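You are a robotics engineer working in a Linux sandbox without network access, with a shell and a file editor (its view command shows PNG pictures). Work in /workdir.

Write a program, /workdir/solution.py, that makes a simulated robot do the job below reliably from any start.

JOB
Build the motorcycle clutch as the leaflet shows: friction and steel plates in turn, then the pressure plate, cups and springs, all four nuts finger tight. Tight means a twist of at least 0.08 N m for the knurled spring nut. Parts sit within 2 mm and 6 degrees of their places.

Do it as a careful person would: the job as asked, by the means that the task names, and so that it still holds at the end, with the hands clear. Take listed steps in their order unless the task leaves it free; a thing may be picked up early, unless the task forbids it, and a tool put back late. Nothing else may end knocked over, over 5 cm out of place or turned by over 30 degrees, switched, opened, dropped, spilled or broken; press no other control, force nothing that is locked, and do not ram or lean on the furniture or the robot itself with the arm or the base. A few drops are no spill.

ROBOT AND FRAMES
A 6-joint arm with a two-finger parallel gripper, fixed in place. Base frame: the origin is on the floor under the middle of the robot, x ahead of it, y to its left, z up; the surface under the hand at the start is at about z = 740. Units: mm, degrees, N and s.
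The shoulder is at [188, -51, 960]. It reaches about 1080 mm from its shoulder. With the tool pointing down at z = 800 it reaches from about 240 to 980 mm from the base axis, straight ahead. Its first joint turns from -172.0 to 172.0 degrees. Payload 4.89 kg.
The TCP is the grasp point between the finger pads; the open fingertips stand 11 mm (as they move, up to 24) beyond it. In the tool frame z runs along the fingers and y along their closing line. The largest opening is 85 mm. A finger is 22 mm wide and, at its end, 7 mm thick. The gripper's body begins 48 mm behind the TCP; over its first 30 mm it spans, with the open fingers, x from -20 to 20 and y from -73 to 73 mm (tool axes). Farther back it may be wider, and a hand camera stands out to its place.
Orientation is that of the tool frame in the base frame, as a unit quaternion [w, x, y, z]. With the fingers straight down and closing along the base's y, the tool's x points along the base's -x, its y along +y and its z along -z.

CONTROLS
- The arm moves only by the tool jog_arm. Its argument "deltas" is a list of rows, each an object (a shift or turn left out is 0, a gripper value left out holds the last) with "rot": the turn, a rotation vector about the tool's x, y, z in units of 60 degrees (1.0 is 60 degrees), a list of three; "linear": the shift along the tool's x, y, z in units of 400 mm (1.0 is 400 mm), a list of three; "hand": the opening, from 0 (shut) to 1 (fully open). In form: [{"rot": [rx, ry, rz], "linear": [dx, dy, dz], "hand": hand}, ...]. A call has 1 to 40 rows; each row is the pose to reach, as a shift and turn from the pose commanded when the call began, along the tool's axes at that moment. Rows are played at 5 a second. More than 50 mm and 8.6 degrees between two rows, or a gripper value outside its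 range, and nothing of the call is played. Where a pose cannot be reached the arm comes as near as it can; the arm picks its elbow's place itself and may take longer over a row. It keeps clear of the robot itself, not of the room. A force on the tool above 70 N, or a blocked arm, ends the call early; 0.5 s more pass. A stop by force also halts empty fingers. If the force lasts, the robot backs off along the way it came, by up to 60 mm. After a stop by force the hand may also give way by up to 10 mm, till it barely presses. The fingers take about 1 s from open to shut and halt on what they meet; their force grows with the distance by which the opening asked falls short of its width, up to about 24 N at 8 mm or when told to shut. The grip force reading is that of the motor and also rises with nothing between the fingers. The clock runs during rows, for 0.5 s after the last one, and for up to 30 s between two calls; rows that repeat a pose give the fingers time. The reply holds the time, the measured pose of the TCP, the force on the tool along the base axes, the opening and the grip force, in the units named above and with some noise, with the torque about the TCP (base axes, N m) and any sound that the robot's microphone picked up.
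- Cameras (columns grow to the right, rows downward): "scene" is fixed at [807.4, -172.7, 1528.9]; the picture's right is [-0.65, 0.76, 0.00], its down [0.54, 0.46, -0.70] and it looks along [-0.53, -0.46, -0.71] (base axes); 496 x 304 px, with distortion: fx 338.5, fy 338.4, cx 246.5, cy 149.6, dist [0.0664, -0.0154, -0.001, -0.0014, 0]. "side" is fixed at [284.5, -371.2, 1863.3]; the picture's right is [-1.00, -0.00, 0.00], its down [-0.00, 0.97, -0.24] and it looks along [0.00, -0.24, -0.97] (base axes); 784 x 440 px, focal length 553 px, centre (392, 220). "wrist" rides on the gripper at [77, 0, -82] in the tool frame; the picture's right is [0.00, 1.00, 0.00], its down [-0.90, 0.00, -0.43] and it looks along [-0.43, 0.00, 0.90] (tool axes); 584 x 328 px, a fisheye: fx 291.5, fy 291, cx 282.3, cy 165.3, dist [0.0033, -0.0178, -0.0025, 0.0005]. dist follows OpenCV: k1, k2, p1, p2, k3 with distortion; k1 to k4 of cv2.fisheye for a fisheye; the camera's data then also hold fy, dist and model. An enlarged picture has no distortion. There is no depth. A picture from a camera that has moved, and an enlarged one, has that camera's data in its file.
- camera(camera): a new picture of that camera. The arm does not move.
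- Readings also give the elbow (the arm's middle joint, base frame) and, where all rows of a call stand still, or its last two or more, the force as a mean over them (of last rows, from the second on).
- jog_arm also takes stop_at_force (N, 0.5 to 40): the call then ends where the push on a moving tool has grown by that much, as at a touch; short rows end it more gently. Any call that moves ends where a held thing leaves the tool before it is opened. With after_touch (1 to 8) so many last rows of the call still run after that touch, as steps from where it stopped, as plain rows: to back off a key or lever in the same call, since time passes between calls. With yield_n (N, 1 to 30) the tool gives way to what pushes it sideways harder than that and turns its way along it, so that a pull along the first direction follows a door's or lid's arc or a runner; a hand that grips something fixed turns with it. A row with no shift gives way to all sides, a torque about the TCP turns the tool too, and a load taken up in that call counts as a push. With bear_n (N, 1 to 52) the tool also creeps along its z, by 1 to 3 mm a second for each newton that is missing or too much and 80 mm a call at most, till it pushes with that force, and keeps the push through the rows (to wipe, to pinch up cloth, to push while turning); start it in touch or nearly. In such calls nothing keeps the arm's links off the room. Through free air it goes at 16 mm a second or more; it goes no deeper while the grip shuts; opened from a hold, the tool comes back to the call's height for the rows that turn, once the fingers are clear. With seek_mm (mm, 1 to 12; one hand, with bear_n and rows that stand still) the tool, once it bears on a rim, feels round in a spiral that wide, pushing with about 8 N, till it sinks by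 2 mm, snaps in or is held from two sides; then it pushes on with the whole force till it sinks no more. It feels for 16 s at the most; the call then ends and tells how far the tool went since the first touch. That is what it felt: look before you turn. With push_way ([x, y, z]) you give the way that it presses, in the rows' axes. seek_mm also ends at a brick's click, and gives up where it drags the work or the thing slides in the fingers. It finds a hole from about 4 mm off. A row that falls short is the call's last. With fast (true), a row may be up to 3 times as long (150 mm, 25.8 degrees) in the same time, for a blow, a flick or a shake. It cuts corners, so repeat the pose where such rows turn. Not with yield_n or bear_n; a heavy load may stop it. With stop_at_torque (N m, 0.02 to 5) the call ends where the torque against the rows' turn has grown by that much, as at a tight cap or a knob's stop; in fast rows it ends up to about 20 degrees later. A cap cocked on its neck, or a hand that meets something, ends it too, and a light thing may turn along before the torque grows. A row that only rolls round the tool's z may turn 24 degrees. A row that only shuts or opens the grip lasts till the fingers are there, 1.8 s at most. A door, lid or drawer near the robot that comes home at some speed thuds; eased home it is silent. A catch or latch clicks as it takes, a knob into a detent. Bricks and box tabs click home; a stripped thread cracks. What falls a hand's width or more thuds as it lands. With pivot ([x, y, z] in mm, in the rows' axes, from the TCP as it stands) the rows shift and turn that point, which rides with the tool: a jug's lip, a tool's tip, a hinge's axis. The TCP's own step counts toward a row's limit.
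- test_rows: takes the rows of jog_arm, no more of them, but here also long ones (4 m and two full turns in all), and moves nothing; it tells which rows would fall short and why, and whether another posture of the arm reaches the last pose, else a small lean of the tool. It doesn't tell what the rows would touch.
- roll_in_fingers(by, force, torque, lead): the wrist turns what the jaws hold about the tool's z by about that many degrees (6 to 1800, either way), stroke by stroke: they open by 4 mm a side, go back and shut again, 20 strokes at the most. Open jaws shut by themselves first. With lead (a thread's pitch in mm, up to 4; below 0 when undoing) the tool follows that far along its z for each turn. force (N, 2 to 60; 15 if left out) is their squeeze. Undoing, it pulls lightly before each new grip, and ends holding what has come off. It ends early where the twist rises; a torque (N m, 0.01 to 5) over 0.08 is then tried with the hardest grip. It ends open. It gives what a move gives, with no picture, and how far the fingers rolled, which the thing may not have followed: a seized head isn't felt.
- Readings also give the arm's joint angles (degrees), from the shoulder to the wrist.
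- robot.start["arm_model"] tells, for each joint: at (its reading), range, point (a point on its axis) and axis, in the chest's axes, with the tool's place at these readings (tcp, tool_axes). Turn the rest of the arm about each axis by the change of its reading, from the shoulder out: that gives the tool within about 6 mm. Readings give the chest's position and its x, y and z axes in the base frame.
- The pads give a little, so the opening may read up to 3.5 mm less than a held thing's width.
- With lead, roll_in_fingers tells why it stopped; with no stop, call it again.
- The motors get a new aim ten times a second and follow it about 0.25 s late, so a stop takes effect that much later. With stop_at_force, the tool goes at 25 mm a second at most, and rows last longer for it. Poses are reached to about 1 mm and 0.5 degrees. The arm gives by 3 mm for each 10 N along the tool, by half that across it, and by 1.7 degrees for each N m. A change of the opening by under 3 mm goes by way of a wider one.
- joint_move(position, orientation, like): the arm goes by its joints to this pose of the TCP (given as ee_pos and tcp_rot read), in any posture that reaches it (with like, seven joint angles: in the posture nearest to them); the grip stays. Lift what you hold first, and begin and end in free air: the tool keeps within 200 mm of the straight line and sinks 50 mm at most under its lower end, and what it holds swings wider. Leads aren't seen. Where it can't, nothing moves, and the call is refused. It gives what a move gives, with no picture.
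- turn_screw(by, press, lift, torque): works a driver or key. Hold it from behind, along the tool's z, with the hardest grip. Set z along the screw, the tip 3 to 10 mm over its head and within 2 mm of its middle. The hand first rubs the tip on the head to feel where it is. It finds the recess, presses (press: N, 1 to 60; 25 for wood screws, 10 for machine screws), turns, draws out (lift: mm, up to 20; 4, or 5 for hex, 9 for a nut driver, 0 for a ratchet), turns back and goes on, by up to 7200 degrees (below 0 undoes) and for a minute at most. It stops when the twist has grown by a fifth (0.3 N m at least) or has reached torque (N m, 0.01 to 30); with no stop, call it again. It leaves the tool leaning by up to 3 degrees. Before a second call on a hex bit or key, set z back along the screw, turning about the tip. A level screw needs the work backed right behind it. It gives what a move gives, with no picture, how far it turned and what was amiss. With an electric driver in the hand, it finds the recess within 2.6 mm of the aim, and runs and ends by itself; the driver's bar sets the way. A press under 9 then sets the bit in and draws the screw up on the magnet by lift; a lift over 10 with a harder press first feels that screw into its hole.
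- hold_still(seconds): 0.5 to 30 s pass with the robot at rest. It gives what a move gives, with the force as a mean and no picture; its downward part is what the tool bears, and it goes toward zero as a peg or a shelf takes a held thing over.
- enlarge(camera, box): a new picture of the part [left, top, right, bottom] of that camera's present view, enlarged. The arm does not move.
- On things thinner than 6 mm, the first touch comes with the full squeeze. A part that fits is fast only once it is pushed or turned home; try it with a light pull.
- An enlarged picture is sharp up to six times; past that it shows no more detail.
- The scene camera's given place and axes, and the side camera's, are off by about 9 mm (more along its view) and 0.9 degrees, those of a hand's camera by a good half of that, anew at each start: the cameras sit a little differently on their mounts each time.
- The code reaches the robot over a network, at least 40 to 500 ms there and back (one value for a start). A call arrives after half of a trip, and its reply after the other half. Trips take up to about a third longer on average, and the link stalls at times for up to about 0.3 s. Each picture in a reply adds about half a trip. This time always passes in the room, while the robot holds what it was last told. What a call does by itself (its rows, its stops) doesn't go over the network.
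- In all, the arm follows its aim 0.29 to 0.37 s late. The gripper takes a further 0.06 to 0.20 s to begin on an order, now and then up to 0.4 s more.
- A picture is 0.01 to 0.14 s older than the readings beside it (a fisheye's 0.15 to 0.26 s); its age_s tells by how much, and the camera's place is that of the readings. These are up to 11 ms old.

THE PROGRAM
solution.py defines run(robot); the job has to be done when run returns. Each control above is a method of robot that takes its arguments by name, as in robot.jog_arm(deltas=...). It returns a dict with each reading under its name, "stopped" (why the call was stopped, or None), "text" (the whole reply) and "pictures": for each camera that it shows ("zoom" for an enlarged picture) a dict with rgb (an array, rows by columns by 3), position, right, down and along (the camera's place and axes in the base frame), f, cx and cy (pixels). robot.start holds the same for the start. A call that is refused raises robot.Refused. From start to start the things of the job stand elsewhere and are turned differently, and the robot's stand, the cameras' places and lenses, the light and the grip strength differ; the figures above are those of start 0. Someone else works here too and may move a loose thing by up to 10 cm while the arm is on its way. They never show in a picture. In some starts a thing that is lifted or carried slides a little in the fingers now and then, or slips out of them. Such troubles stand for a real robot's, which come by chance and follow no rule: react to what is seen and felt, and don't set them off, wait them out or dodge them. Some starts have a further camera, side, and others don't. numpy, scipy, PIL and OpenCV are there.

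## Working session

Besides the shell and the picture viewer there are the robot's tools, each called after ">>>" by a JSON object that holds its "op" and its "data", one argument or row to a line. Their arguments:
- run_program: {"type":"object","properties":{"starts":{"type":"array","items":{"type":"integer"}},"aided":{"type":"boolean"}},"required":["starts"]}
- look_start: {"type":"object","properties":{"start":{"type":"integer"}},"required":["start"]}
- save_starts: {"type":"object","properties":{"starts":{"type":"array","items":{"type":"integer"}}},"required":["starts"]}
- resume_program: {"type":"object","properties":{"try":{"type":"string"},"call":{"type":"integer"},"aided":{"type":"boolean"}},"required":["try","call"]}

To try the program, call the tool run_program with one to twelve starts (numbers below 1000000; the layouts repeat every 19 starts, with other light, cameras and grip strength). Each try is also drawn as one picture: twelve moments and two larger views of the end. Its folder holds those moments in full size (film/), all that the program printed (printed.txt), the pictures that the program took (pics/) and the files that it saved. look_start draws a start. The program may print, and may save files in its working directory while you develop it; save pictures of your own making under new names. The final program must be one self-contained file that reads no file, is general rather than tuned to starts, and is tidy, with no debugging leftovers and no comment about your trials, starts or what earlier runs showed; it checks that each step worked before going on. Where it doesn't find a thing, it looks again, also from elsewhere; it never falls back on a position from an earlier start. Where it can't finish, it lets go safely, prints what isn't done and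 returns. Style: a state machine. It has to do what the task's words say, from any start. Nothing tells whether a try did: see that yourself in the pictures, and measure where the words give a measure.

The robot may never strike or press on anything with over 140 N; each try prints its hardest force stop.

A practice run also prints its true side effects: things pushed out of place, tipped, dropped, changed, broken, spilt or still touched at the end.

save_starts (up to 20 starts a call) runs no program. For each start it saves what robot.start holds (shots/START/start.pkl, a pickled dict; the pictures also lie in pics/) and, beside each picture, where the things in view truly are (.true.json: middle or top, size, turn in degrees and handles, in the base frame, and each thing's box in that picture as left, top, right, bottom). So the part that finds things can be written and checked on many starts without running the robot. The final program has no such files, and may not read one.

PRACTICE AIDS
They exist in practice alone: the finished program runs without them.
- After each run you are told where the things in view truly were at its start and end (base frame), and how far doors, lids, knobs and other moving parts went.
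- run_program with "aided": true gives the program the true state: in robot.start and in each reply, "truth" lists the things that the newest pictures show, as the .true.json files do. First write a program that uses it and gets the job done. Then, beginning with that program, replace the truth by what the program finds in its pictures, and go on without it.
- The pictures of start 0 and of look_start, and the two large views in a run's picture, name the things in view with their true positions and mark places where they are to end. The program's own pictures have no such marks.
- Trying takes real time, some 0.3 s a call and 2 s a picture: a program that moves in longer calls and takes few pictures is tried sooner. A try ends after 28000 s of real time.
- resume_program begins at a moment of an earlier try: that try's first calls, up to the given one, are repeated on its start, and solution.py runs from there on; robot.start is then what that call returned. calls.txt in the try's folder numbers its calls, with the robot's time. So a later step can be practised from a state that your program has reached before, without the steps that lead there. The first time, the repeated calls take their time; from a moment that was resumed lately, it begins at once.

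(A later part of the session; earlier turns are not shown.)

```bash
cd /workdir; cat src/70_arm.py; sed -n 1,300p src/80_job.py
```

```text
# ---------------------------------------------------------------- the arm

ROW_MM, ROW_DEGREES, ROWS_PER_CALL = 42.0, 8.0, 40
STIFFNESS = 3.3


def steps_between(a, b, row_mm=ROW_MM):
    """How many rows the way from a to b takes."""
    return max(np.linalg.norm(b[:3, 3] - a[:3, 3]) / row_mm,
               np.linalg.norm(turn_vector(a[:3, :3].T @ b[:3, :3])) / ROW_DEGREES)


def straight(a, b, row_mm=ROW_MM):
    count = max(1, int(np.ceil(steps_between(a, b, row_mm))))
    return [between(a, b, k / count) for k in range(1, count + 1)]


def travel_cost(a, b):
    """Roughly the rows needed between poses given as arm coordinates."""
    return np.linalg.norm((a - b) / [3.0, ROW_MM, ROW_MM, ROW_DEGREES, ROW_DEGREES, ROW_DEGREES], axis=-1)


def through(stations):
    """Poses, one for each row, on straight lines through the given arm coordinates."""
    legs = [np.linspace(a, b, 2 + int(4 * travel_cost(a, b)))[1:] for a, b in zip(stations, stations[1:])]
    frames = frames_from(np.vstack([stations[0]] + legs))
    shift = np.linalg.norm(np.diff(frames[:, :3, 3], axis=0), axis=1)
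    cosine = (np.einsum('nij,nij->n', frames[:-1, :3, :3], frames[1:, :3, :3]) - 1) / 2
    turned = np.degrees(np.arccos(np.clip(cosine, -1, 1)))
    rows = np.r_[0, np.cumsum(np.maximum(shift / ROW_MM, turned / ROW_DEGREES))]
    ends = np.cumsum([0] + [len(leg) for leg in legs])
    marks = np.concatenate([np.linspace(rows[a], rows[b], 1 + int(np.ceil(rows[b] - rows[a] - 1e-3)))[1:]
                            for a, b in zip(ends, ends[1:])])
    coordinates = np.vstack([stations[0]] + legs)
    return frames_from(np.stack([np.interp(np.r_[0, marks], rows, column) for column in coordinates.T], 1))


def plan_route(start, goal, room):
    """Rows from start to goal within the arm's reach; `room` tells each pose's room to spare."""
    a, b = arm_coordinates([start, goal])
    random = np.random.default_rng(0)
    plans = [np.array([a, b])]
    for out, pitch, rise, first, last in [(0, 0, rise, 0, 1) for rise in (0, 30, 70, 120, 190)] + list(
            random.uniform([-100, -35, 0, -0.4, 0.6], [280, 10, 190, 0.4, 1.4], (600, 5))):
        stations = a + (b - a) * np.clip([0, first, random.uniform(first, last), last, 1], 0, 1)[:, None]
        stations[2] += [0, out, 0, pitch, 0, 0]
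        stations[1:4, 2] = np.maximum(stations[1:4, 2], min(a[2], b[2]) + rise)
        plans.append(stations)
    least_reach = min(0.0, reach_margin([start, goal]).min() - 1.5)
    least_room = min(0.0, room(np.array([start, goal])).min() - 1.5)
    for stations in sorted(plans, key=lambda plan: travel_cost(plan[1:], plan[:-1]).sum()):
        frames = through(stations)
        if reach_margin(frames).min() >= least_reach and room(frames).min() >= least_room:
            return list(frames[1:]) or [goal]
    return None


class Arm:
    """The robot's controls in terms of poses in the base frame."""

    def __init__(self, robot):
        self.robot = robot
        self._read(robot.start)
        self.aim, self.opening = self.tool, min(self.width, MAX_OPENING)
        self.lens = robot.start['pictures']['wrist']
        self.mounts = [inverse(self.tool) @ camera_frame(self.lens)]
        self.mount_error, self.tint = np.eye(4), np.ones(3)

    def _read(self, reply):
        w, x, y, z = reply['tcp_rot']
        self.tool = pose(reply['ee_pos'], Rotation.from_quat([x, y, z, w]).as_matrix())
        self.width = reply['grip_width']
        self.force = np.array(reply['contact_force'], float)
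        self.reply = reply

    @property
    def mount(self):
        """The hand camera's given pose in the tool frame."""
        mounts = np.array(self.mounts)
        return pose(np.median(mounts[:, :3, 3], 0), Rotation.from_matrix(mounts[:, :3, :3]).mean().as_matrix())

    def _call(self, control, **arguments):
        try:
            self._read(control(**arguments))
        except self.robot.Refused as refusal:
            self._read(self.robot.hold_still(seconds=0.5))
            self.aim = self.tool
            raise Trouble(f'the robot refused a move: {refusal}')

    def play(self, frames, opening=None, **options):
        """Plays the poses as rows; False if something ended them early."""
        self.opening = self.opening if opening is None else float(np.clip(opening, 0, MAX_OPENING))
        frames = list(frames)
        while frames:
            rows, back = [], inverse(self.aim)
            for frame in frames[:ROWS_PER_CALL]:
                step = back @ frame
                rotation = turn_vector(step[:3, :3])
                if np.linalg.norm(rotation) > 165:
                    break
                rows.append({'linear': (step[:3, 3] / 400).tolist(), 'rot': (rotation / 60).tolist(),
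                             'hand': self.opening / MAX_OPENING})
            self._call(self.robot.jog_arm, deltas=rows, **options)
            self.aim, frames = frames[len(rows) - 1], frames[len(rows):]
            if self.reply['stopped'] or 'out of reach' in self.reply['text']:
                self.aim = self.tool
                return False
        return True

    def move(self, goal, opening=None, rest=0, row_mm=ROW_MM, **options):
        return self.play(straight(self.aim, goal, row_mm) + [goal] * rest, opening, **options)

    def settle(self, goal, tolerance, least=0, point=(0.0, 0.0, 0.0), degrees=0.6):
        """Brings a point that rides with the tool close to where the goal has it.

        The arm stops a little differently each time, so it comes again and again,
        `least` times or more, and aims off by its mean error.
        """
        point, errors = pose(point), []
        for attempt in range(100):
            errors.append(step_between(self.aim @ point, self.tool @ point))
            miss = step_between(goal @ point, self.tool @ point)
            size = max(np.hypot(*miss[:2]) / tolerance, abs(miss[2]) / 0.8, np.linalg.norm(miss[3:]) / degrees)
            if attempt >= least and size < 1.03 ** attempt:
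                return
            aim = nudged(goal @ point, -np.mean(errors, 0)) @ inverse(point)
            if not self.play([shifted(aim, 2 * UP), aim, aim]):
                break
        raise Trouble('the arm cannot settle')

    def sink(self, depth, slack, row_mm=1.5):
        """Goes straight down; where something holds the tool up, it feels for a way past.

        True if it came within `slack` of that depth.
        """
        line, end = self.aim, self.tool[2, 3] - depth
        for attempt in range(7):
            goal = shifted(line, (attempt > 0) * 0.6 * heading(137.0 * attempt) - depth * UP)
            top = shifted(goal, (self.aim[2, 3] + (attempt > 0) - goal[2, 3]) * UP)
            self.play([top] + straight(top, goal, row_mm) + [goal], stop_at_force=5)
            if self.tool[2, 3] < end + slack:
                return True
        return False

    def ease(self):
        """Rises till the tool no longer presses down."""
        for _ in range(3):
            if self.force[2] < 2:
                return
            self.move(shifted(self.aim, self.force[2] / STIFFNESS * UP), rest=2)

    def set_fingers(self, opening):
        self.play([self.aim] * 3, opening)

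    def rub(self, shifts):
        """Comes down on what is just below, and makes these shifts while pressing on it lightly."""
        self.play([self.aim] * 8 + [shifted(self.aim, shift) for shift in shifts], bear_n=4)
        self.aim = self.tool

    def roll(self, by, force, torque, lead):
        self._call(self.robot.roll_in_fingers, by=by, force=force, torque=torque, lead=lead)
        self.aim, self.opening = self.tool, self.width

    def picture(self, point, radius):
        """An enlarged hand-camera view of the ball of that radius round a point."""
        local = apply(inverse(self.tool @ self.mount @ self.mount_error), point)
        height, width = self.lens['rgb'].shape[:2]
        half = np.clip(self.lens['f'] * np.arctan2(radius, np.linalg.norm(local)), 30, height / 2)
        middle = np.clip(lens_project(self.lens, local), half, [width - half, height - half])
        aside = np.sqrt(max(self.lens['f'] ** 2 - (abs(middle[1] - self.lens['cy']) + half) ** 2, half ** 2)) - half
        middle[0] = np.clip(middle[0], self.lens['cx'] - aside, self.lens['cx'] + aside)
        box = [int(round(value)) for value in (*(middle - half), *(middle + half))]
        picture = self.robot.enlarge(camera='wrist', box=box)['pictures']['zoom']
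        self.mounts = self.mounts[-14:] + [inverse(self.tool) @ camera_frame(picture)]
        return View(picture, self.mount_error, camera_frame(picture) @ inverse(self.mount),
                    self.width, self.tint)

    def viewpoints(self, point, distance, rotations, above=11.0, aside=0.0):
        """Tool poses with these axes from which the hand camera sees the point so many degrees off its axis."""
        seen_at = apply(self.mount @ self.mount_error, distance * turn([above, aside, 0])[:, 2])
        return np.array([pose(point - rotation @ seen_at, rotation) for rotation in rotations])


# ---------------------------------------------------------------- the job

LOOKS = np.array([tool_down(yaw, lean) @ turn([roll, 0, 0]) for yaw in range(0, 360, 20)
                  for lean in (-10, 2, 14, 26, 38) for roll in (-30, -15, 0, 15, 30)])
CALIBRATION_LOOKS = (  # the tool's yaw, lean and roll; the basket's distance and its angles off the camera's axis
    (0, 10, 0, 260, 11, 24), (0, 10, 0, 260, 11, -24), (-30, -22, 0, 230, 11, 0), (-80, 5, 15, 250, 11, 0),
    (-90, 0, 0, 190, 0, 18), (-90, 0, 0, 190, 0, -18), (0, 0, 0, 190, 0, -18), (0, 0, 0, 190, 0, 18),
    (0, 25, -22, 230, 11, 0), (40, 10, 22, 230, 11, 0), (90, 0, 0, 190, 0, 18), (90, 0, 0, 190, 0, -18))
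SURVEY_SPOTS = ((0, -30), (300, -40), (320, 170), (0, 190), (-300, 170), (-300, -40))
SEARCH_SPOTS = ((0, 0), (0, 120), (0, -115), (110, 0), (-110, 0), (0, 250), (200, 260), (-200, 260), (200, -120),
                (-200, -120), (400, 260), (-400, 260), (420, -110), (-420, -110), (200, 80), (-200, 80), (420, 80),
                (-420, 80))
TIGHT, NUT_PITCH, NUT_PROBE, RUB_RADIUS = 0.15, 1.0, 4.5, 54.0
MOST_SETBACKS, MOST_FIXES, MOST_SECONDS, MOST_OFFSET = 14, 4, 10000, 0.9


class Job:
    """The state machine: each state does one thing and returns the next state."""

    def __init__(self, robot):
        self.robot, self.arm = robot, Arm(robot)
        self.bench = self.part = self.grip = self.held = self.place = self.release = None
        self.dropped = self.lead = self.offset = None
        self.setbacks = self.searches = self.fixes = self.count_before_drop = 0
        self.tight, self.surveyed, self.strays = False, False, []

    def run(self):
        state = self.find_basket
        while state:
            try:
                state = state()
            except (Trouble, ValueError, cv2.error) as trouble:
                print(f'{state.__name__}: {trouble}')
                self.setbacks += 1
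                state = None if state == self.retreat else self.retreat if state == self.give_up else self.recover
        undone = STEPS[len(self.bench.seated) if self.bench else 0:]
        print('not done: ' + ', '.join(kind.name for kind in undone) if undone else 'the clutch is built')

    # ---- moving and looking

    def load(self):
        return () if self.held is None else apply(self.held, self.part.kind.shell[::7])

    def holding(self):
        return self.held is not None and self.arm.width > self.grip.width - (5 if self.grip.square else 9)

    def play(self, frames, opening=None):
        if not self.arm.play(frames, opening):
            raise Trouble(self.arm.reply['stopped'] or 'a pose is out of reach')
        if self.held is not None and not self.holding():
            raise Trouble(f'the {self.part.kind.name} slipped out')

    def route_to(self, goal):
        """The two ends of a way to the goal that is high enough to pass over everything, and its rows."""
        bench, load = self.bench, self.load()
        start, end = bench.raised(self.arm.aim, load), bench.raised(goal, load)
        return start, end, plan_route(start, end, lambda frames: bench.room(frames, load))

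    def go(self, goal, opening=None):
        arm = self.arm
        start, end, route = self.route_to(goal)
        if route is None:
            raise Trouble('no route')
        if start[2, 3] > arm.aim[2, 3] + 1:
            self.play(straight(arm.aim, start, 20))
        if end[2, 3] > goal[2, 3] + 1:
            route += straight(end, goal, 20)
        self.play(route + [goal] * 2, opening)

    def look_from(self, frames, costs, point, radius):
        """A view of the point from the cheapest of these tool poses that is within reach."""
        costs = costs + travel_cost(arm_coordinates(frames), arm_coordinates(self.arm.aim))
        costs[(reach_margin(frames) < 3) | (self.bench.room(frames) < 0)] = np.inf
        for k in np.argsort(costs)[:16:3]:
            if np.isfinite(costs[k]) and self.route_to(frames[k])[2]:
                self.go(frames[k], MAX_OPENING)
                return self.arm.picture(point, radius)
        return None

    def look(self, point, distance, radius=np.inf, attempt=0, facing=None, slant=0.3):
        """A view of the point from about straight above; later attempts look from other sides."""
        arm = self.arm
        eyes = (arm.viewpoints(point, distance, LOOKS) @ arm.mount)[:, :3, 3]
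        wanted = UP + (slant * heading(137.0 * attempt) if attempt else 0)
        cosine = (eyes - point) @ wanted / distance / np.linalg.norm(wanted)
        costs = np.degrees(np.arccos(np.clip(cosine, -1, 1))) ** 2
        if 75 < span(point, self.bench.at(0, 0)) < 130:
            around_it = point + ring_points(8, 8, 0, 8)
            costs += [2000 * self.bench.hides(eye, around_it) for eye in eyes]
        costs /= 8 if attempt else 40
        if facing is not None:
            costs += abs(wrap(np.degrees(np.arctan2(-LOOKS[:, 1, 0], -LOOKS[:, 0, 0])) - facing)) / 3
        for farther in (1.0, 1.2, 1.5):
            view = self.look_from(arm.viewpoints(point, distance * farther, LOOKS), costs, point, radius)
            if view is not None:
                return view
        raise Trouble('no place to look from')

    def take_in(self, view, point, reach):
        """Notes the loose parts that the view shows within reach of the point."""
        bench = self.bench
        spot = np.array([point[0], point[1], bench.z])
        found = [part for part in find_small(view, spot, reach, bench.open_at) if bench.untried(part.middle)]
        for part in found:
            part.doubtful = self.surveyed
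        found += find_plates(view, spot, reach, bench.open_at)
        found += [confirm(view, part.kind, part.frame, part.kind.sigma) for part in bench.loose
                  if not isinstance(part.kind, Round) and span(part.middle, spot) < reach
                  and (tilt_of(part.frame) > 5 or part.middle[2] > bench.z + 30)]
        bench.note(view, distinct(found), spot, reach - 10)

    def seek_fallen(self, view, spot, reach, kind):
        """Notes where the view may show a part of that kind in any other stance, or on the clutch."""
        bench = self.bench
        if isinstance(kind, Round):
            self.strays = find_strays(view, bench, kind, spot, reach)[:4]
            if kind is STEPS[len(bench.seated)] and span(spot, bench.at(0, 0)) < 60:
                studs = [np.r_[seat[:2, 3], bench.z + STUD_Z] for seat in seats_for(bench, kind)]
                self.strays += sorted(studs, key=lambda stud: span(stud, spot))
            print('   strays', [apply(inverse(bench.frame), p).round() for p in self.strays])  # DEV
            return
        found = list(filter(bench.has_room_for, find_fallen_plates(view, spot, reach, bench.off_seat, kind)))
        print('   fallen', [(desc(inverse(bench.frame) @ part.frame), round(part.score, 2)) for part in found[:4]])  # DEV
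        for part in found[:1]:
            part.doubtful = True
            bench.loose.append(part)

    # ---- states

    def find_basket(self):
        arm = self.arm
        scene = View(self.robot.camera(camera='scene')['pictures']['scene'])
        for _, guess in spot_basket(scene, SHOULDER, 1100, 5.0)[:3]:
            self.bench = Bench(guess)
            view = self.look(guess[:3, 3] + 40 * UP, 360, attempt=self.setbacks,
                             facing=bearing(guess[:3, 3]) - 15)
            basket = locate_basket(view, guess)
            if basket is not None:
                self.bench.place_basket(basket)
                return self.calibrate
        self.bench = None
        raise Trouble('the basket is not in sight')

    def calibrate(self):
        """Views the basket from many sides, to learn its pose and how the hand camera sits on its mount."""
        arm, bench = self.arm, self.bench
        basket, views, fits, misfit = bench.frame, [], [], np.inf
        for yaw, lean, roll, distance, above, aside in CALIBRATION_LOOKS:
            middle, scales = apply(basket, 45 * UP), list(itertools.product((1, 0.7), (1, 0.6, 0.2)))
            rotations = [tool_down(bearing(middle) - 15 + yaw * a, lean * b) @ turn([roll * b, 0, 0])
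                         for a, b in scales]
            view = self.look_from(arm.viewpoints(middle, distance, rotations, above, aside),
                                  np.array([50 * (1 - a) + 75 * (1 - b) for a, b in scales]), middle, 90)
            if view is not None:
                fit, agreement = fit_pose([view], BASKET, basket, [5, 5, 6, 0.8, 0.8, 1.5])
                if agreement > 0.6:
                    views.append(view)
                    fits.append(fit)
                    arm.mount_error, basket, misfit = solve_mount(views, fits, BASKET)
        if len(views) < 8 or misfit > 0.7:
            self.bench, arm.mount_error = None, np.eye(4)
            raise Trouble('the views of the basket disagree')
        print('   calibrated', len(views), misfit, desc(basket))  # DEV
        arm.tint = tint_of(views, fits)
        bench.place_basket(basket)
        return self.survey

    def survey(self):
        bench = self.bench
        views = [self.look(bench.at(x, y), 400, facing=yaw_of(bench.frame) - 90) for x, y in SURVEY_SPOTS]
        bench.leaflet, bench.leaflet_half = find_leaflet(views, bench.frame) or (bench.leaflet, bench.leaflet_half)
        bench.rails = find_rails(views, bench.frame)
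        for view, (x, y) in zip(views, SURVEY_SPOTS):
            self.take_in(view, bench.at(x, y), 240)
        self.surveyed = True
        return self.choose

    def search(self):
        """Looks for a missing part: where it was last, in the clutch, then all over the bench."""
        bench, kind = self.bench, self.missing()
        lead = next((part.middle for part in reversed(bench.gone) if part.kind is kind), None)
        spots = [bench.at(x, y) for x, y in SEARCH_SPOTS]
        if lead is not None:
            spots = [np.r_[lead[:2], bench.z]] + sorted(spots, key=lambda spot: span(spot, lead))
        if not np.array_equal(lead, self.lead):
            self.lead, self.searches, self.strays = lead, 0, []
        self.strays = [place for place in self.strays if bench.untried(place)]
        if self.strays:
            self.part = Part(kind, upright_at(kind, self.strays.pop(0)))
            return self.examine
        if self.searches and self.count_before_drop > STEPS.count(self.dropped):  # something was counted in error
            self.count_before_drop = STEPS.count(self.dropped)
            return self.choose
        attempt, index = divmod(self.searches, len(spots))
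        if index == 0:
            bench.barren = []
        if attempt > 1:
            print(f'a {kind.name} is nowhere to be found')
            return self.retreat
        lids = [part for part in bench.loose if part.kind is PRESSURE and not part.cleared]
        if lids and isinstance(kind, Plate) and (attempt or kind is not self.dropped):
            return self.suspect_under(lids[0], kind)
        self.searches += 1
        view = self.look(spots[index] + 20 * UP, 260, attempt=attempt)
        if kind is STEPS[len(bench.seated)] and span(spots[index], bench.at(0, 0)) < 90:
            for seat in seats_for(bench, kind):
                frame = self.seen_in(view, kind, seat)
                if frame is not None and kind is not NUT:
                    self.note_seated(Part(kind, frame))
        self.take_in(view, spots[index], 150)
        if self.missing() is kind:
            self.seek_fallen(view, spots[index], 150, kind)
        return self.choose

    def suspect_under(self, lid, kind):
        """Supposes a plate under the pressure plate, so that this is moved away."""
        part = Part(kind, lid.frame @ pose(-kind.height * UP))
        part.doubtful = lid.cleared = True
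        self.bench.loose.append(part)
        return self.choose

    def missing(self):
        """The kind of part that has to be found before the work can go on."""
        bench = self.bench
        known = [part.kind for part in bench.loose + bench.seated]
        if self.dropped and known.count(self.dropped) < self.count_before_drop:
            return self.dropped
        kind = STEPS[len(bench.seated)]
        return None if any(part.kind is kind for part in bench.loose) else kind

    def choose(self):
        """Picks the part for the next step, or one that is in its way."""
        bench = self.bench
        if len(bench.seated) == len(STEPS) or self.setbacks > MOST_SETBACKS or self.arm.reply['time_s'] > MOST_SECONDS:
            return self.retreat
        if self.missing():
            return self.search
        options = ([part for part in bench.loose if span(part.middle, bench.at(0, 0)) < WALL_OUT + part.kind.radius
                    and part.middle[2] > bench.z + GEAR_Z]
                   or [part for part in bench.loose if part.kind is STEPS[len(bench.seated)]])
        self.part = min(options, key=lambda part: span(part.middle, bench.at(0, 60))
                        + 150 * (part.failures + len(bench.covering(part)) - 4 * part.doubtful))
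        for _ in range(3):
            self.part = next(iter(bench.covering(self.part)), self.part)
        return self.inspect

    def inspect(self):
        """Looks closely at the part and its neighbours."""
        bench, part = self.bench, self.part
        view = self.look(part.middle, 230, attempt=part.failures + self.setbacks // 2)
        self.take_in(view, part.middle, 130)
        if part in bench.loose and isinstance(part.kind, Round) and (part.failures or part.last_seen is not view):
            return self.examine
        if part in bench.loose and part.last_seen is not view and (part.doubtful or not bench.covering(part)):
            bench.forget(part)
            self.setbacks += 1
        if part not in bench.loose or bench.covering(part):
            return self.choose
        if part.kind is PRESSURE:
            part.frame = best_turn(view, KNOB, part.frame, (0, 90))
        return self.plan

    def examine(self):
        """Makes out from three sides whether a cup, spring or nut is there, and how it lies."""
        bench, part, point = self.bench, self.part, self.part.middle
        views = [self.look(point, 195, 55, 3 * part.failures + side, slant=0.55) for side in (1, 2, 3)]
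        filled, outlined = find_stance(views, bench, part)
        print('   examined %.2f %.2f' % (filled, outlined))  # DEV
        if filled < 0.25 or outlined < (0.0 if part.kind is SPRING else 0.4):
            bench.barren.append(point)
            if part in bench.loose:
                bench.forget(part)
                self.setbacks += 1
            return self.choose
        bench.loose = [other for other in bench.loose if not same_place(other, part)] + [part]
        part.view, self.strays = views[-1], []
        return self.plan

    def plan(self):
        part = self.part
        part.failures, part.doubtful = part.failures + 1, False
        self.grip = plan_grip(self.bench, part, self.arm.aim,
                              lambda grip: next(self.plans(inverse(grip.tool), grip), None))
        if self.grip is None and part.failures < 2:
            raise Trouble(f'no grip fits the {part.kind.name}')
        return self.pick if self.grip else self.drag

    def drag(self):
        """Draws a part that no grip fits a little way into the open."""
        part = self.part
        start, way = plan_drag(self.bench, part)
        self.go(shifted(start, 16 * UP), 0)
        self.arm.settle(shifted(start, 16 * UP), 0.7)
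        self.arm.move(shifted(self.arm.aim, -14 * UP), row_mm=2, stop_at_force=5)
        self.arm.rub(np.outer(np.linspace(0, 1, 20), way))
        part.frame, part.view, part.doubtful = shifted(part.frame, 0.7 * way), None, True
        self.setbacks += 1
        return self.choose
```

```bash
cd /workdir; sed -n 300,600p src/80_job.py
```

```text
        return self.choose

    def goes_in(self, grip):
        return grip.square and self.part.kind is STEPS[len(self.bench.seated)]

    def plans(self, held, grip, place=None):
        """Where the part can go with this grip, each place with the tool's pose for letting go there."""
        bench, kind = self.bench, self.part.kind
        ledge = LEDGE_Z[kind] if self.goes_in(grip) else 0 if isinstance(kind, Round) else MAT_Z
        if place is not None or self.goes_in(grip):
            options = turns_of(kind, seats_for(bench, kind) if place is None else [place])
        else:
            options = resting_options(bench, self.part, held, grip.width)
        tool = self.part.frame @ grip.tool if self.held is None else self.arm.aim
        return plan_release(bench, options, held, grip.width, tool, bench.z + ledge)

    def aim(self, place=None):
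        plans = self.plans(self.held, self.grip, place)
        settled = place is not None or self.goes_in(self.grip)
        plan = next(plans, None) if settled else first_that_leads_on(self.bench, self.part.kind, plans)
        if plan is None:
            raise Trouble('no room to let go')
        self.place, self.release = plan

    def pick(self):
        arm, bench, part, grip = self.arm, self.bench, self.part, self.grip
        kind = part.kind
        self.go(shifted(part.frame @ grip.tool, 36 * UP), grip.opening)
        rough = isinstance(kind, Round) and not grip.square
        if not (rough and bench.is_fallen(part)):
            view = arm.picture(part.middle, kind.radius + 14)
            frame, agreement = fit_pose([part.view or view, view], kind, part.frame, kind.sigma)
            if agreement > 0.45 and span(frame[:3, 3], part.frame[:3, 3]) < 3.5:
                part.frame = frame
            elif bench.hides(view.origin, part.shell[::9]) < 0.3 or not isinstance(kind, Round):
                raise Trouble(f'the {kind.name} is not where it was')
        near = shifted(part.frame @ grip.tool, 14 * UP)
        self.play(straight(arm.aim, near, 12) + [near])
        arm.settle(near, 1.0, 0 if grip.opening > grip.width + 10 else 3)
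        extra = 3.0 if grip.low else 0.0
        if not arm.sink(arm.tool[2, 3] - near[2, 3] + 14 + extra, 2.0 + extra + rough, 2.0):
            if isinstance(kind, Plate):
                bench.note_touch(arm.tool, grip.opening)
            raise Trouble(f'the fingers met something on the way to the {kind.name}')
        arm.ease()
        arm.set_fingers(0)
        if abs(arm.width + 1.25 - grip.width) > (6.5 if rough else 2.75):
            raise Trouble(f'the fingers hold {arm.width} mm, not a {kind.name}')
        if rough:
            grip.width = max(grip.width, arm.width + 1.25)
        self.held = inverse(arm.tool) @ part.frame
        self.held[1, 3] = inverse(grip.tool)[1, 3]
        bench.loose.remove(part)
        on_rails = tilt_of(part.frame) < 2.5 and abs(part.frame[2, 3] - bench.z - RAIL_Z) < 2
        if grip.square and isinstance(kind, Plate) and on_rails:
            bench.vacated.append(part.frame)
        part.failures = 0
        return self.carry

    def see_held(self):
        """Measures how the part sits in the fingers; returns how far it has moved in them."""
        arm, kind, before = self.arm, self.part.kind, self.held
        view = arm.picture(apply(arm.tool @ before, [0, 0, kind.height / 2]), kind.radius + 14).from_tool()
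        fits = [fit_pose([view], kind, before, kind.held_sigma)]
        if fits[0][1] < (0.8 if self.part.failures else kind.held_agreement):
            fits += [fit_pose([view], kind, before, np.multiply([1.5, 1, 1.5, 3, 4, 2], scale)) for scale in (1, 2.5)]
        self.held, agreement = max(fits, key=lambda fit: fit[1] + 0.1 * (fit is fits[0]))
        if agreement < 0.45:
            self.held = before
            raise Trouble(f'the {kind.name} does not show in the fingers')
        return np.abs(apply(self.held, kind.shell) - apply(before, kind.shell)).max()

    def carry(self):
        self.play(straight(self.arm.aim, shifted(self.arm.aim, 15 * UP), 5))
        self.aim()
        self.go(self.bench.raised(self.release, self.load()))
        return self.insert if self.goes_in(self.grip) else self.set_aside

    def over_place(self, height):
        """The tool's pose that has the part over its place, its underside at least so high above the bench."""
        return shifted(self.release, max(0.0, self.bench.z + height - (self.release @ self.held)[2, 3]) * UP)

    def line_up(self, height, tolerance, least=0):
        """Brings the part over its place, and sees that it has not slid in the fingers meanwhile."""
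        degrees = 0.3 if isinstance(self.part.kind, Plate) else 0.55
        for _ in range(4):
            self.aim(self.place)
            above = self.over_place(height)
            self.play(straight(self.arm.aim, above, 10) + [above])
            self.arm.settle(above, tolerance, least, self.held[:3, 3], degrees)
            if self.see_held() < 0.6:
                return

    def lower(self, height, beyond, slack):
        """Takes the part down to that height, or by `beyond` more."""
        down = self.arm.sink(self.arm.tool[2, 3] - self.over_place(height)[2, 3] + beyond, slack + beyond)
        print('   lowered', down, self.arm.tool[:3, 3] - self.over_place(height)[:3, 3], self.arm.force)  # DEV
        if not self.holding():
            raise Trouble(f'the {self.part.kind.name} slipped out')
        return down

    def let_go(self):
        self.arm.ease()
        self.arm.set_fingers(self.grip.width + 2 * RELEASE_SLACK)
        self.held = None

    def set_aside(self):
        """Puts the part down where it is out of the way and can be taken with a better grip."""
        part, small = self.part, isinstance(self.part.kind, Round)
        if small:
            self.play(straight(self.arm.aim, shifted(self.release, 7 * UP), 10) + [shifted(self.release, 7 * UP)])
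        else:
            self.see_held()
            self.line_up(self.place[2, 3] - self.bench.z + 7, 1.5)
        self.lower(0.0, 0.8, 5.0)
        self.let_go()
        part.frame, part.view, part.failures, part.doubtful, part.cleared = self.place, None, 0, small, True
        self.bench.loose.append(part)
        self.setbacks += 1
        return self.choose

    def insert(self):
        kind = self.part.kind
        self.fixes, hover = 0, HOVER_Z.get(kind, 0.0)
        self.see_held()
        if kind in ENTRY_Z:
            self.line_up(ENTRY_Z[kind], 1.0, 3)
            if not self.lower(hover, NUT_PROBE * (kind is NUT), 2.5):
                raise Trouble(f'the {kind.name} does not go down to its place')
        if kind is NUT:
            return self.tighten if self.arm.tool[2, 3] > self.release[2, 3] - NUT_PROBE / 2 else self.turn_over
        if kind is SPRING:
            self.arm.settle(self.over_place(hover), 0.3, 0, apply(self.held, kind.height / 2 * UP), 0.8)
        else:
            self.line_up(hover, 0.3 if kind is CUP else 0.2)
        print('   release', step_between(self.release @ self.held, self.arm.tool @ self.held))  # DEV
        self.let_go()
        return self.check

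    def turn_over(self):
        """A nut that slides down its stud is upside down. It is put aside, and turned by one grip after another."""
        self.held = self.held @ pose(NUT.height * UP, turn([180, 0, 0]))
        self.grip.square = False
        return self.carry

    def tighten(self):
        """Runs the nut down till the twist rises."""
        self.held = None
        for _ in range(5):
            self.arm.roll(1800, 15, TIGHT, NUT_PITCH)
            print({k: v for k, v in self.arm.reply.items() if k not in ('text', 'pictures', 'truth') and k[:5] not in 'joint chest elbow tcp_r'})  # DEV
            if self.arm.reply['stopped']:
                break
        self.tight = 'torque asked for' in (self.arm.reply['stopped'] or '')
        return self.check

    def seen_in(self, view, kind, seat):
        """The pose of such a part if the view shows it well down in that seat, else None."""
        model = SPRING_TOP if kind is SPRING else kind
        if isinstance(kind, Plate):
            model = InPack(kind, seat[2, 3] - self.bench.z)
        seat = shifted(seat, -NUT_TRAVEL * (kind is NUT) * UP)
        frame, agreement = fit_pose([view], model, seat, kind.seat_sigma)
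        offset = inverse(seat) @ frame
        print('   sits', kind.name, desc(offset), 'a%.2f c%.2f' % (agreement, model.colour(view, frame)))  # DEV
        coloured = model.colour(view, frame) > 0.3 or kind is NUT and agreement > 0.7
        if (agreement > 0.45 and coloured and np.hypot(*offset[:2, 3]) < 2
                and abs(offset[2, 3]) < kind.seat_slack and tilt_of(offset) < 2.5):
            return pose([*frame[:2, 3], seat[2, 3]], rot_z(yaw_of(frame)))

    def check(self):
        """Looks whether the part sits in its place, or is caught above it."""
        bench, part, kind = self.bench, self.part, self.part.kind
        for attempt in range(2 * self.fixes, 2 * self.fixes + 2):
            view = self.look(bench.at(0, 0, WALL_Z), 170, 80 if kind.radius > 20 else 55, attempt)
            frame = self.seen_in(view, kind, self.place)
            if frame is None or kind is NUT and not self.tight:
                continue
            if kind is PRESSURE and span(frame[:3, 3], bench.at(0, 0)) > 0.8 and self.setbacks < 3:
                part.frame, part.view = frame, view
                bench.loose.append(part)
                raise Trouble(f'the {kind.name} is off its middle')
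            if kind is SPRING and not self.fixes:
                self.offset = off_stud(view, stud_at(bench, frame))
                if np.linalg.norm(self.offset) > MOST_OFFSET:
                    return self.centre
            if kind is SPRING and self.fixes: off_stud(view, stud_at(bench, frame))  # DEV
            self.note_seated(Part(kind, frame))
            return self.choose
        self.fixes += 1
        caught = find_caught(view, kind, self.place, bench.z + WALL_Z) if self.fixes <= MOST_FIXES else None
        if caught is not None:
            print('   caught', desc(inverse(bench.frame) @ caught.frame), caught.score)  # DEV
            part.frame = caught.frame
            return self.grip_nut_again if kind is NUT else self.rub_home
        self.note_drop(self.place)
        raise Trouble(f'the {kind.name} does not sit in its place')

    def rub_home(self):
        """Rubs a plate that is caught on the hub or the wall, at its high side, so that it drops."""
        frame, kind = self.part.frame, self.part.kind
        high = bearing(-frame[:3, 2]) + (0, 25, -25)[self.fixes % 3]
        spot = self.bench.at(0, 0) + RUB_RADIUS * heading(high)
        spot[2] = max(self.part.shell[:, 2].max(), self.bench.z + HUB_Z) + tip_length(0) + 3
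        tools = np.array([pose(spot, tool_down(high + side)) for side in (90, -90)])
        self.go(tools[np.argmax(reach_margin(tools))], 0)
        self.arm.settle(tools[np.argmax(reach_margin(tools))], 0.6)
        self.arm.rub([min(2.0, k / 6) * heading(45 * k) for k in range(30)])
        return self.check

    def centre(self):
        """Pinches a spring that stands off its stud's axis, which draws it and its cup to the middle."""
        arm, bench, opening = self.arm, self.bench, SPRING.width + 2 * RELEASE_SLACK
        self.fixes += 1
        seat, across = apply(stud_at(bench, self.place), SEAT_Z[SPRING] * UP), bearing(self.offset) + 90
        options = [(abs(wrap(yaw, 180)), pose(seat, rot_z(across + yaw))) for yaw in range(0, 360, 10)]
        held = inverse(pose(SPRING.grip_height * UP) @ pinch(0, SPRING.sinks[0], SPRING.width))
        plan = next(plan_release(bench, options, held, SPRING.width, arm.aim, bench.z + LEDGE_Z[SPRING]), None)
        print('   centre', self.offset, plan and wrap(yaw_of(plan[0]) - 90 - bearing(self.offset), 180))  # DEV
        if plan and self.reach_down(plan[1], opening):
            arm.settle(plan[1], 0.3)
            arm.set_fingers(0)
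            arm.set_fingers(opening)
        return self.check

    def reach_down(self, tool, opening):
        """Brings the open fingers down round a part on a stud; False if they meet something."""
        self.go(shifted(tool, 14 * UP), opening)
        self.arm.settle(shifted(tool, 14 * UP), 1.0, 3)
        return self.arm.sink(14, 2.0)

    def grip_nut_again(self):
        """Takes hold of a nut that stands on its stud and is not yet tight."""
        tool = shifted(self.release, (self.part.frame[2, 3] - self.place[2, 3]) * UP)
        return self.tighten if self.reach_down(tool, self.grip.width + 2 * RELEASE_SLACK) else self.check

    def note_seated(self, part):
        self.bench.seated.append(part)
        self.setbacks = self.searches = 0

    def note_drop(self, frame):
        bench, part = self.bench, self.part
        part.frame, self.held, self.dropped = frame, None, part.kind
        self.count_before_drop = 1 + sum(other.kind is part.kind for other in bench.loose + bench.seated)
        bench.gone.append(part)

    def recover(self):
        arm = self.arm
        if self.bench is None:
            return self.find_basket if self.setbacks <= MOST_SETBACKS else None
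        if self.holding():
            if self.setbacks > MOST_SETBACKS:
                return self.give_up
            self.part.failures += 1
            self.grip.square = self.grip.square and self.part.failures < 3
            return self.carry
        if self.held is not None:
            self.note_drop(arm.tool @ self.held)
        elif self.part in self.bench.loose and self.part.doubtful:
            self.bench.forget(self.part)
        elif arm.opening < 1 and self.grip:
            arm.set_fingers(self.grip.opening)
        return self.choose

    def give_up(self):
        """Lowers the part till it rests on something, and lets go."""
        underside = apply(self.arm.tool @ self.held, self.part.kind.shell)[:, 2].min()
        self.arm.move(shifted(self.arm.aim, (self.bench.z - underside) * UP), row_mm=4, stop_at_force=4)
        self.let_go()
        return self.retreat

    def retreat(self):
        self.look(self.bench.at(0, 0, 60), 330)
        return None


def run(robot):
    Job(robot).run()
```

>>> {"op": "run_program", "data": {
  "starts": [300,301,302,303,304,305],
  "aided": false
}}

```text
start 300: the program ran to its end; ended at 1804 s after 692 calls; force stops 0; side effects: none; picture: runs/044_start300/film.png
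truly, at the start (base frame, mm): friction plate middle [395.0, -577.0, 755.0], turned 180.0 degrees; steel clutch plate middle [15.0, -577.0, 754.0], turned -177.0 degrees; friction plate middle [395.0, -747.0, 755.0], turned 176.0 degrees; steel clutch plate middle [15.0, -747.0, 754.0], turned 178.0 degrees; friction plate middle [581.0, -581.0, 755.0], turned -176.0 degrees; steel clutch plate middle [-156.0, -576.0, 754.0], turned -178.0 degrees; friction plate middle [565.0, -747.0, 755.0], turned 177.0 degrees; pressure plate middle [-149.0, -659.0, 766.0], turned -97.0 degrees; spring cup middle [144.0, -650.0, 750.0], turned 149.0 degrees; clutch spring middle [152.0, -841.0, 755.0], turned -118.0 degrees; spring cup middle [210.0, -638.0, 750.0], turned -87.0 degrees; clutch spring middle [280.0, -642.0, 755.0], turned 139.0 degrees; spring cup middle [282.0, -827.0, 750.0], turned -119.0 degrees; clutch spring middle [112.0, -743.0, 755.0], turned -55.0 degrees; spring cup middle [189.0, -502.0, 750.0], turned -166.0 degrees; clutch spring middle [211.0, -840.0, 755.0], turned 66.0 degrees
truly, at the end (base frame, mm): friction plate middle [205.0, -741.0, 780.0], turned -180.0 degrees; steel clutch plate middle [205.0, -740.0, 784.0], turned 180.0 degrees; friction plate middle [205.0, -741.0, 774.0], turned 180.0 degrees; steel clutch plate middle [205.0, -739.0, 777.0], turned 180.0 degrees; friction plate middle [205.0, -740.0, 793.0], turned -180.0 degrees; steel clutch plate middle [205.0, -740.0, 790.0], turned -180.0 degrees; friction plate middle [205.0, -740.0, 787.0], turned -180.0 degrees; pressure plate middle [205.0, -740.0, 806.0], turned -90.0 degrees; spring cup middle [227.0, -762.0, 791.0], turned 142.0 degrees; clutch spring middle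 [183.0, -718.0, 798.0], turned -106.0 degrees; spring cup middle [183.0, -718.0, 791.0], turned -70.0 degrees; clutch spring middle [227.0, -718.0, 798.0], turned 138.0 degrees; spring cup middle [184.0, -762.0, 791.0], turned -161.0 degrees; clutch spring middle [184.0, -762.0, 798.0], turned -41.0 degrees; spring cup middle [227.0, -718.0, 791.0], turned -162.0 degrees; clutch spring middle [227.0, -762.0, 798.0], turned 80.0 degrees
the clutch is built

start 301: the program ran to its end; ended at 2026 s after 809 calls; force stops 0; side effects: none; picture: runs/044_start301/film.png
truly, at the start (base frame, mm): friction plate middle [477.0, 545.0, 755.0], turned -90.0 degrees; steel clutch plate middle [477.0, 165.0, 754.0], turned -87.0 degrees; friction plate middle [647.0, 545.0, 755.0], turned -94.0 degrees; steel clutch plate middle [647.0, 165.0, 754.0], turned -92.0 degrees; friction plate middle [477.0, 735.0, 755.0], turned -87.0 degrees; steel clutch plate middle [476.0, 11.0, 754.0], turned -88.0 degrees; friction plate middle [647.0, 715.0, 755.0], turned -93.0 degrees; pressure plate middle [725.0, 94.0, 760.0], turned 163.0 degrees; spring cup middle [435.0, 338.0, 750.0], turned 22.0 degrees; clutch spring middle [724.0, 409.0, 755.0], turned -63.0 degrees; spring cup middle [443.0, 416.0, 750.0], turned 88.0 degrees; clutch spring middle [757.0, 319.0, 755.0], turned -87.0 degrees; spring cup middle [547.0, 334.0, 750.0], turned -171.0 degrees; clutch spring middle [715.0, 447.0, 755.0], turned 7.0 degrees; spring cup middle [473.0, 285.0, 750.0], turned -87.0 degrees; clutch spring middle [544.0, 280.0, 755.0], turned -165.0 degrees
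truly, at the end (base frame, mm): friction plate middle [641.0, 355.0, 780.0], turned -90.0 degrees; steel clutch plate middle [640.0, 355.0, 777.0], turned -90.0 degrees; friction plate middle [641.0, 355.0, 774.0], turned -90.0 degrees; steel clutch plate middle [641.0, 355.0, 784.0], turned -90.0 degrees; friction plate middle [640.0, 355.0, 793.0], turned -90.0 degrees; steel clutch plate middle [640.0, 356.0, 790.0], turned 0.0 degrees; friction plate middle [640.0, 355.0, 787.0], turned -90.0 degrees; pressure plate middle [640.0, 354.0, 806.0], turned 180.0 degrees; spring cup middle [619.0, 377.0, 791.0], turned -24.0 degrees; clutch spring middle [662.0, 376.0, 798.0], turned -61.0 degrees; spring cup middle [662.0, 332.0, 791.0], turned 56.0 degrees; clutch spring middle [662.0, 333.0, 798.0], turned -136.0 degrees; spring cup middle [618.0, 332.0, 791.0], turned -156.0 degrees; clutch spring middle [619.0, 377.0, 798.0], turned 24.0 degrees; spring cup middle [662.0, 376.0, 791.0], turned -85.0 degrees; clutch spring middle [618.0, 331.0, 798.0], turned -153.0 degrees
pick: the spring is not where it was
the clutch is built

start 302: the program ran to its end; ended at 1946 s after 858 calls; force stops 0; side effects: none; picture: runs/044_start302/film.png
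truly, at the start (base frame, mm): friction plate middle [345.0, -577.0, 755.0], turned 180.0 degrees; steel clutch plate middle [-36.0, -578.0, 754.0], turned -177.0 degrees; friction plate middle [345.0, -747.0, 755.0], turned 176.0 degrees; steel clutch plate middle [-35.0, -747.0, 754.0], turned 178.0 degrees; friction plate middle [533.0, -585.0, 755.0], turned -179.0 degrees; steel clutch plate middle [-205.0, -577.0, 754.0], turned -179.0 degrees; friction plate middle [515.0, -747.0, 755.0], turned 177.0 degrees; pressure plate middle [-61.0, -615.0, 766.0], turned 14.0 degrees; spring cup middle [61.0, -780.0, 750.0], turned 2.0 degrees; clutch spring middle [245.0, -753.0, 755.0], turned 7.0 degrees; spring cup middle [199.0, -626.0, 750.0], turned -107.0 degrees; clutch spring middle [225.0, -846.0, 755.0], turned -138.0 degrees; spring cup middle [84.0, -616.0, 750.0], turned 6.0 degrees; clutch spring middle [66.0, -572.0, 755.0], turned 149.0 degrees; spring cup middle [84.0, -515.0, 750.0], turned -120.0 degrees; clutch spring middle [69.0, -828.0, 755.0], turned 141.0 degrees
truly, at the end (base frame, mm): friction plate middle [155.0, -740.0, 780.0], turned -180.0 degrees; steel clutch plate middle [155.0, -741.0, 784.0], turned 180.0 degrees; friction plate middle [155.0, -741.0, 774.0], turned -180.0 degrees; steel clutch plate middle [155.0, -740.0, 777.0], turned 180.0 degrees; friction plate middle [155.0, -740.0, 793.0], turned 180.0 degrees; steel clutch plate middle [155.0, -740.0, 790.0], turned 180.0 degrees; friction plate middle [155.0, -740.0, 787.0], turned -180.0 degrees; pressure plate middle [155.0, -740.0, 806.0], turned 90.0 degrees; spring cup middle [133.0, -718.0, 791.0], turned -24.0 degrees; clutch spring middle [178.0, -718.0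, 798.0], turned 20.0 degrees; spring cup middle [177.0, -718.0, 791.0], turned -105.0 degrees; clutch spring middle [177.0, -762.0, 798.0], turned -136.0 degrees; spring cup middle [133.0, -762.0, 791.0], turned 7.0 degrees; clutch spring middle [133.0, -761.0, 798.0], turned 151.0 degrees; spring cup middle [177.0, -762.0, 791.0], turned -96.0 degrees; clutch spring middle [133.0, -718.0, 798.0], turned 80.0 degrees
insert: the spring does not go down to its place
the clutch is built

start 303: the program ran to its end; ended at 1813 s after 739 calls; force stops 0; side effects: none; picture: runs/044_start303/film.png
truly, at the start (base frame, mm): friction plate middle [495.0, -527.0, 755.0], turned 180.0 degrees; steel clutch plate middle [118.0, -527.0, 754.0], turned -175.0 degrees; friction plate middle [495.0, -697.0, 755.0], turned 176.0 degrees; steel clutch plate middle [115.0, -697.0, 754.0], turned 178.0 degrees; friction plate middle [684.0, -506.0, 753.0], turned 179.0 degrees; steel clutch plate middle [-59.0, -525.0, 754.0], turned 178.0 degrees; friction plate middle [665.0, -697.0, 755.0], turned 177.0 degrees; pressure plate middle [65.0, -522.0, 766.0], turned 96.0 degrees; spring cup middle [238.0, -422.0, 750.0], turned -104.0 degrees; clutch spring middle [398.0, -480.0, 755.0], turned 26.0 degrees; spring cup middle [346.0, -794.0, 750.0], turned -16.0 degrees; clutch spring middle [268.0, -528.0, 755.0], turned 63.0 degrees; spring cup middle [296.0, -591.0, 750.0], turned 122.0 degrees; clutch spring middle [264.0, -490.0, 755.0], turned 10.0 degrees; spring cup middle [244.0, -576.0, 750.0], turned -85.0 degrees; clutch spring middle [361.0, -489.0, 755.0], turned 145.0 degrees
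truly, at the end (base frame, mm): friction plate middle [305.0, -690.0, 780.0], turned 180.0 degrees; steel clutch plate middle [305.0, -690.0, 784.0], turned 179.0 degrees; friction plate middle [304.0, -691.0, 774.0], turned -180.0 degrees; steel clutch plate middle [305.0, -690.0, 777.0], turned 179.0 degrees; friction plate middle [305.0, -690.0, 793.0], turned 135.0 degrees; steel clutch plate middle [305.0, -690.0, 790.0], turned 180.0 degrees; friction plate middle [305.0, -690.0, 787.0], turned -180.0 degrees; pressure plate middle [305.0, -690.0, 806.0], turned 180.0 degrees; spring cup middle [326.0, -668.0, 791.0], turned -143.0 degrees; clutch spring middle [327.0, -712.0, 798.0], turned -78.0 degrees; spring cup middle [282.0, -712.0, 791.0], turned -49.0 degrees; clutch spring middle [326.0, -668.0, 798.0], turned 63.0 degrees; spring cup middle [283.0, -669.0, 791.0], turned 145.0 degrees; clutch spring middle [283.0, -669.0, 798.0], turned 9.0 degrees; spring cup middle [326.0, -712.0, 791.0], turned -87.0 degrees; clutch spring middle [282.0, -713.0, 798.0], turned 131.0 degrees
the clutch is built

start 304: the program ran to its end; ended at 1725 s after 741 calls; force stops 0; side effects: none; picture: runs/044_start304/film.png
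truly, at the start (base frame, mm): friction plate middle [395.0, -577.0, 755.0], turned -180.0 degrees; steel clutch plate middle [15.0, -577.0, 754.0], turned -177.0 degrees; friction plate middle [395.0, -747.0, 755.0], turned 176.0 degrees; steel clutch plate middle [15.0, -747.0, 754.0], turned 178.0 degrees; friction plate middle [587.0, -557.0, 753.0], turned -171.0 degrees; steel clutch plate middle [-156.0, -577.0, 754.0], turned -179.0 degrees; friction plate middle [565.0, -747.0, 755.0], turned 177.0 degrees; pressure plate middle [-200.0, -563.0, 766.0], turned 27.0 degrees; spring cup middle [294.0, -615.0, 750.0], turned -92.0 degrees; clutch spring middle [213.0, -861.0, 755.0], turned -89.0 degrees; spring cup middle [192.0, -635.0, 750.0], turned -115.0 degrees; clutch spring middle [157.0, -494.0, 755.0], turned -16.0 degrees; spring cup middle [162.0, -566.0, 750.0], turned -167.0 degrees; clutch spring middle [242.0, -633.0, 755.0], turned 75.0 degrees; spring cup middle [133.0, -621.0, 750.0], turned -135.0 degrees; clutch spring middle [178.0, -846.0, 755.0], turned -35.0 degrees
truly, at the end (base frame, mm): friction plate middle [205.0, -740.0, 780.0], turned 180.0 degrees; steel clutch plate middle [205.0, -740.0, 784.0], turned 180.0 degrees; friction plate middle [205.0, -740.0, 774.0], turned -180.0 degrees; steel clutch plate middle [205.0, -740.0, 777.0], turned 180.0 degrees; friction plate middle [205.0, -740.0, 793.0], turned 135.0 degrees; steel clutch plate middle [205.0, -741.0, 790.0], turned -180.0 degrees; friction plate middle [205.0, -741.0, 787.0], turned 180.0 degrees; pressure plate middle [205.0, -741.0, 806.0], turned 0.0 degrees; spring cup middle [227.0, -763.0, 791.0], turned -78.0 degrees; clutch spring middle [183.0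, -763.0, 798.0], turned -149.0 degrees; spring cup middle [227.0, -719.0, 791.0], turned -117.0 degrees; clutch spring middle [227.0, -719.0, 798.0], turned -14.0 degrees; spring cup middle [183.0, -719.0, 791.0], turned -173.0 degrees; clutch spring middle [183.0, -719.0, 798.0], turned 72.0 degrees; spring cup middle [183.0, -763.0, 791.0], turned -142.0 degrees; clutch spring middle [226.0, -762.0, 798.0], turned -37.0 degrees
pick: the cup is not where it was
the clutch is built

start 305: the program ran to its end; ended at 1761 s after 658 calls; force stops 0; side effects: none; picture: runs/044_start305/film.png
truly, at the start (base frame, mm): friction plate middle [445.0, -427.0, 755.0], turned 180.0 degrees; steel clutch plate middle [65.0, -427.0, 754.0], turned -177.0 degrees; friction plate middle [445.0, -597.0, 755.0], turned 176.0 degrees; steel clutch plate middle [65.0, -597.0, 754.0], turned 178.0 degrees; friction plate middle [605.0, -416.0, 755.0], turned -177.0 degrees; steel clutch plate middle [-105.0, -427.0, 754.0], turned -179.0 degrees; friction plate middle [615.0, -597.0, 755.0], turned 177.0 degrees; pressure plate middle [52.0, -455.0, 766.0], turned -131.0 degrees; spring cup middle [286.0, -465.0, 750.0], turned -97.0 degrees; clutch spring middle [340.0, -575.0, 755.0], turned -47.0 degrees; spring cup middle [248.0, -410.0, 750.0], turned 139.0 degrees; clutch spring middle [242.0, -357.0, 755.0], turned 8.0 degrees; spring cup middle [189.0, -681.0, 750.0], turned 105.0 degrees; clutch spring middle [292.0, -346.0, 755.0], turned -9.0 degrees; spring cup middle [306.0, -696.0, 750.0], turned 101.0 degrees; clutch spring middle [169.0, -475.0, 755.0], turned 85.0 degrees
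truly, at the end (base frame, mm): friction plate middle [255.0, -590.0, 780.0], turned 180.0 degrees; steel clutch plate middle [255.0, -591.0, 784.0], turned 180.0 degrees; friction plate middle [255.0, -590.0, 774.0], turned -180.0 degrees; steel clutch plate middle [255.0, -590.0, 777.0], turned 179.0 degrees; friction plate middle [255.0, -590.0, 793.0], turned 179.0 degrees; steel clutch plate middle [255.0, -590.0, 790.0], turned 180.0 degrees; friction plate middle [255.0, -590.0, 787.0], turned 180.0 degrees; pressure plate middle [255.0, -590.0, 806.0], turned -90.0 degrees; spring cup middle [277.0, -568.0, 791.0], turned -92.0 degrees; clutch spring middle [277.0, -568.0, 798.0], turned -41.0 degrees; spring cup middle [234.0, -612.0, 791.0], turned 139.0 degrees; clutch spring middle [233.0, -569.0, 798.0], turned 24.0 degrees; spring cup middle [234.0, -569.0, 791.0], turned 38.0 degrees; clutch spring middle [276.0, -612.0, 798.0], turned -55.0 degrees; spring cup middle [276.0, -611.0, 791.0], turned 119.0 degrees; clutch spring middle [233.0, -612.0, 798.0], turned 98.0 degrees
the clutch is built
```

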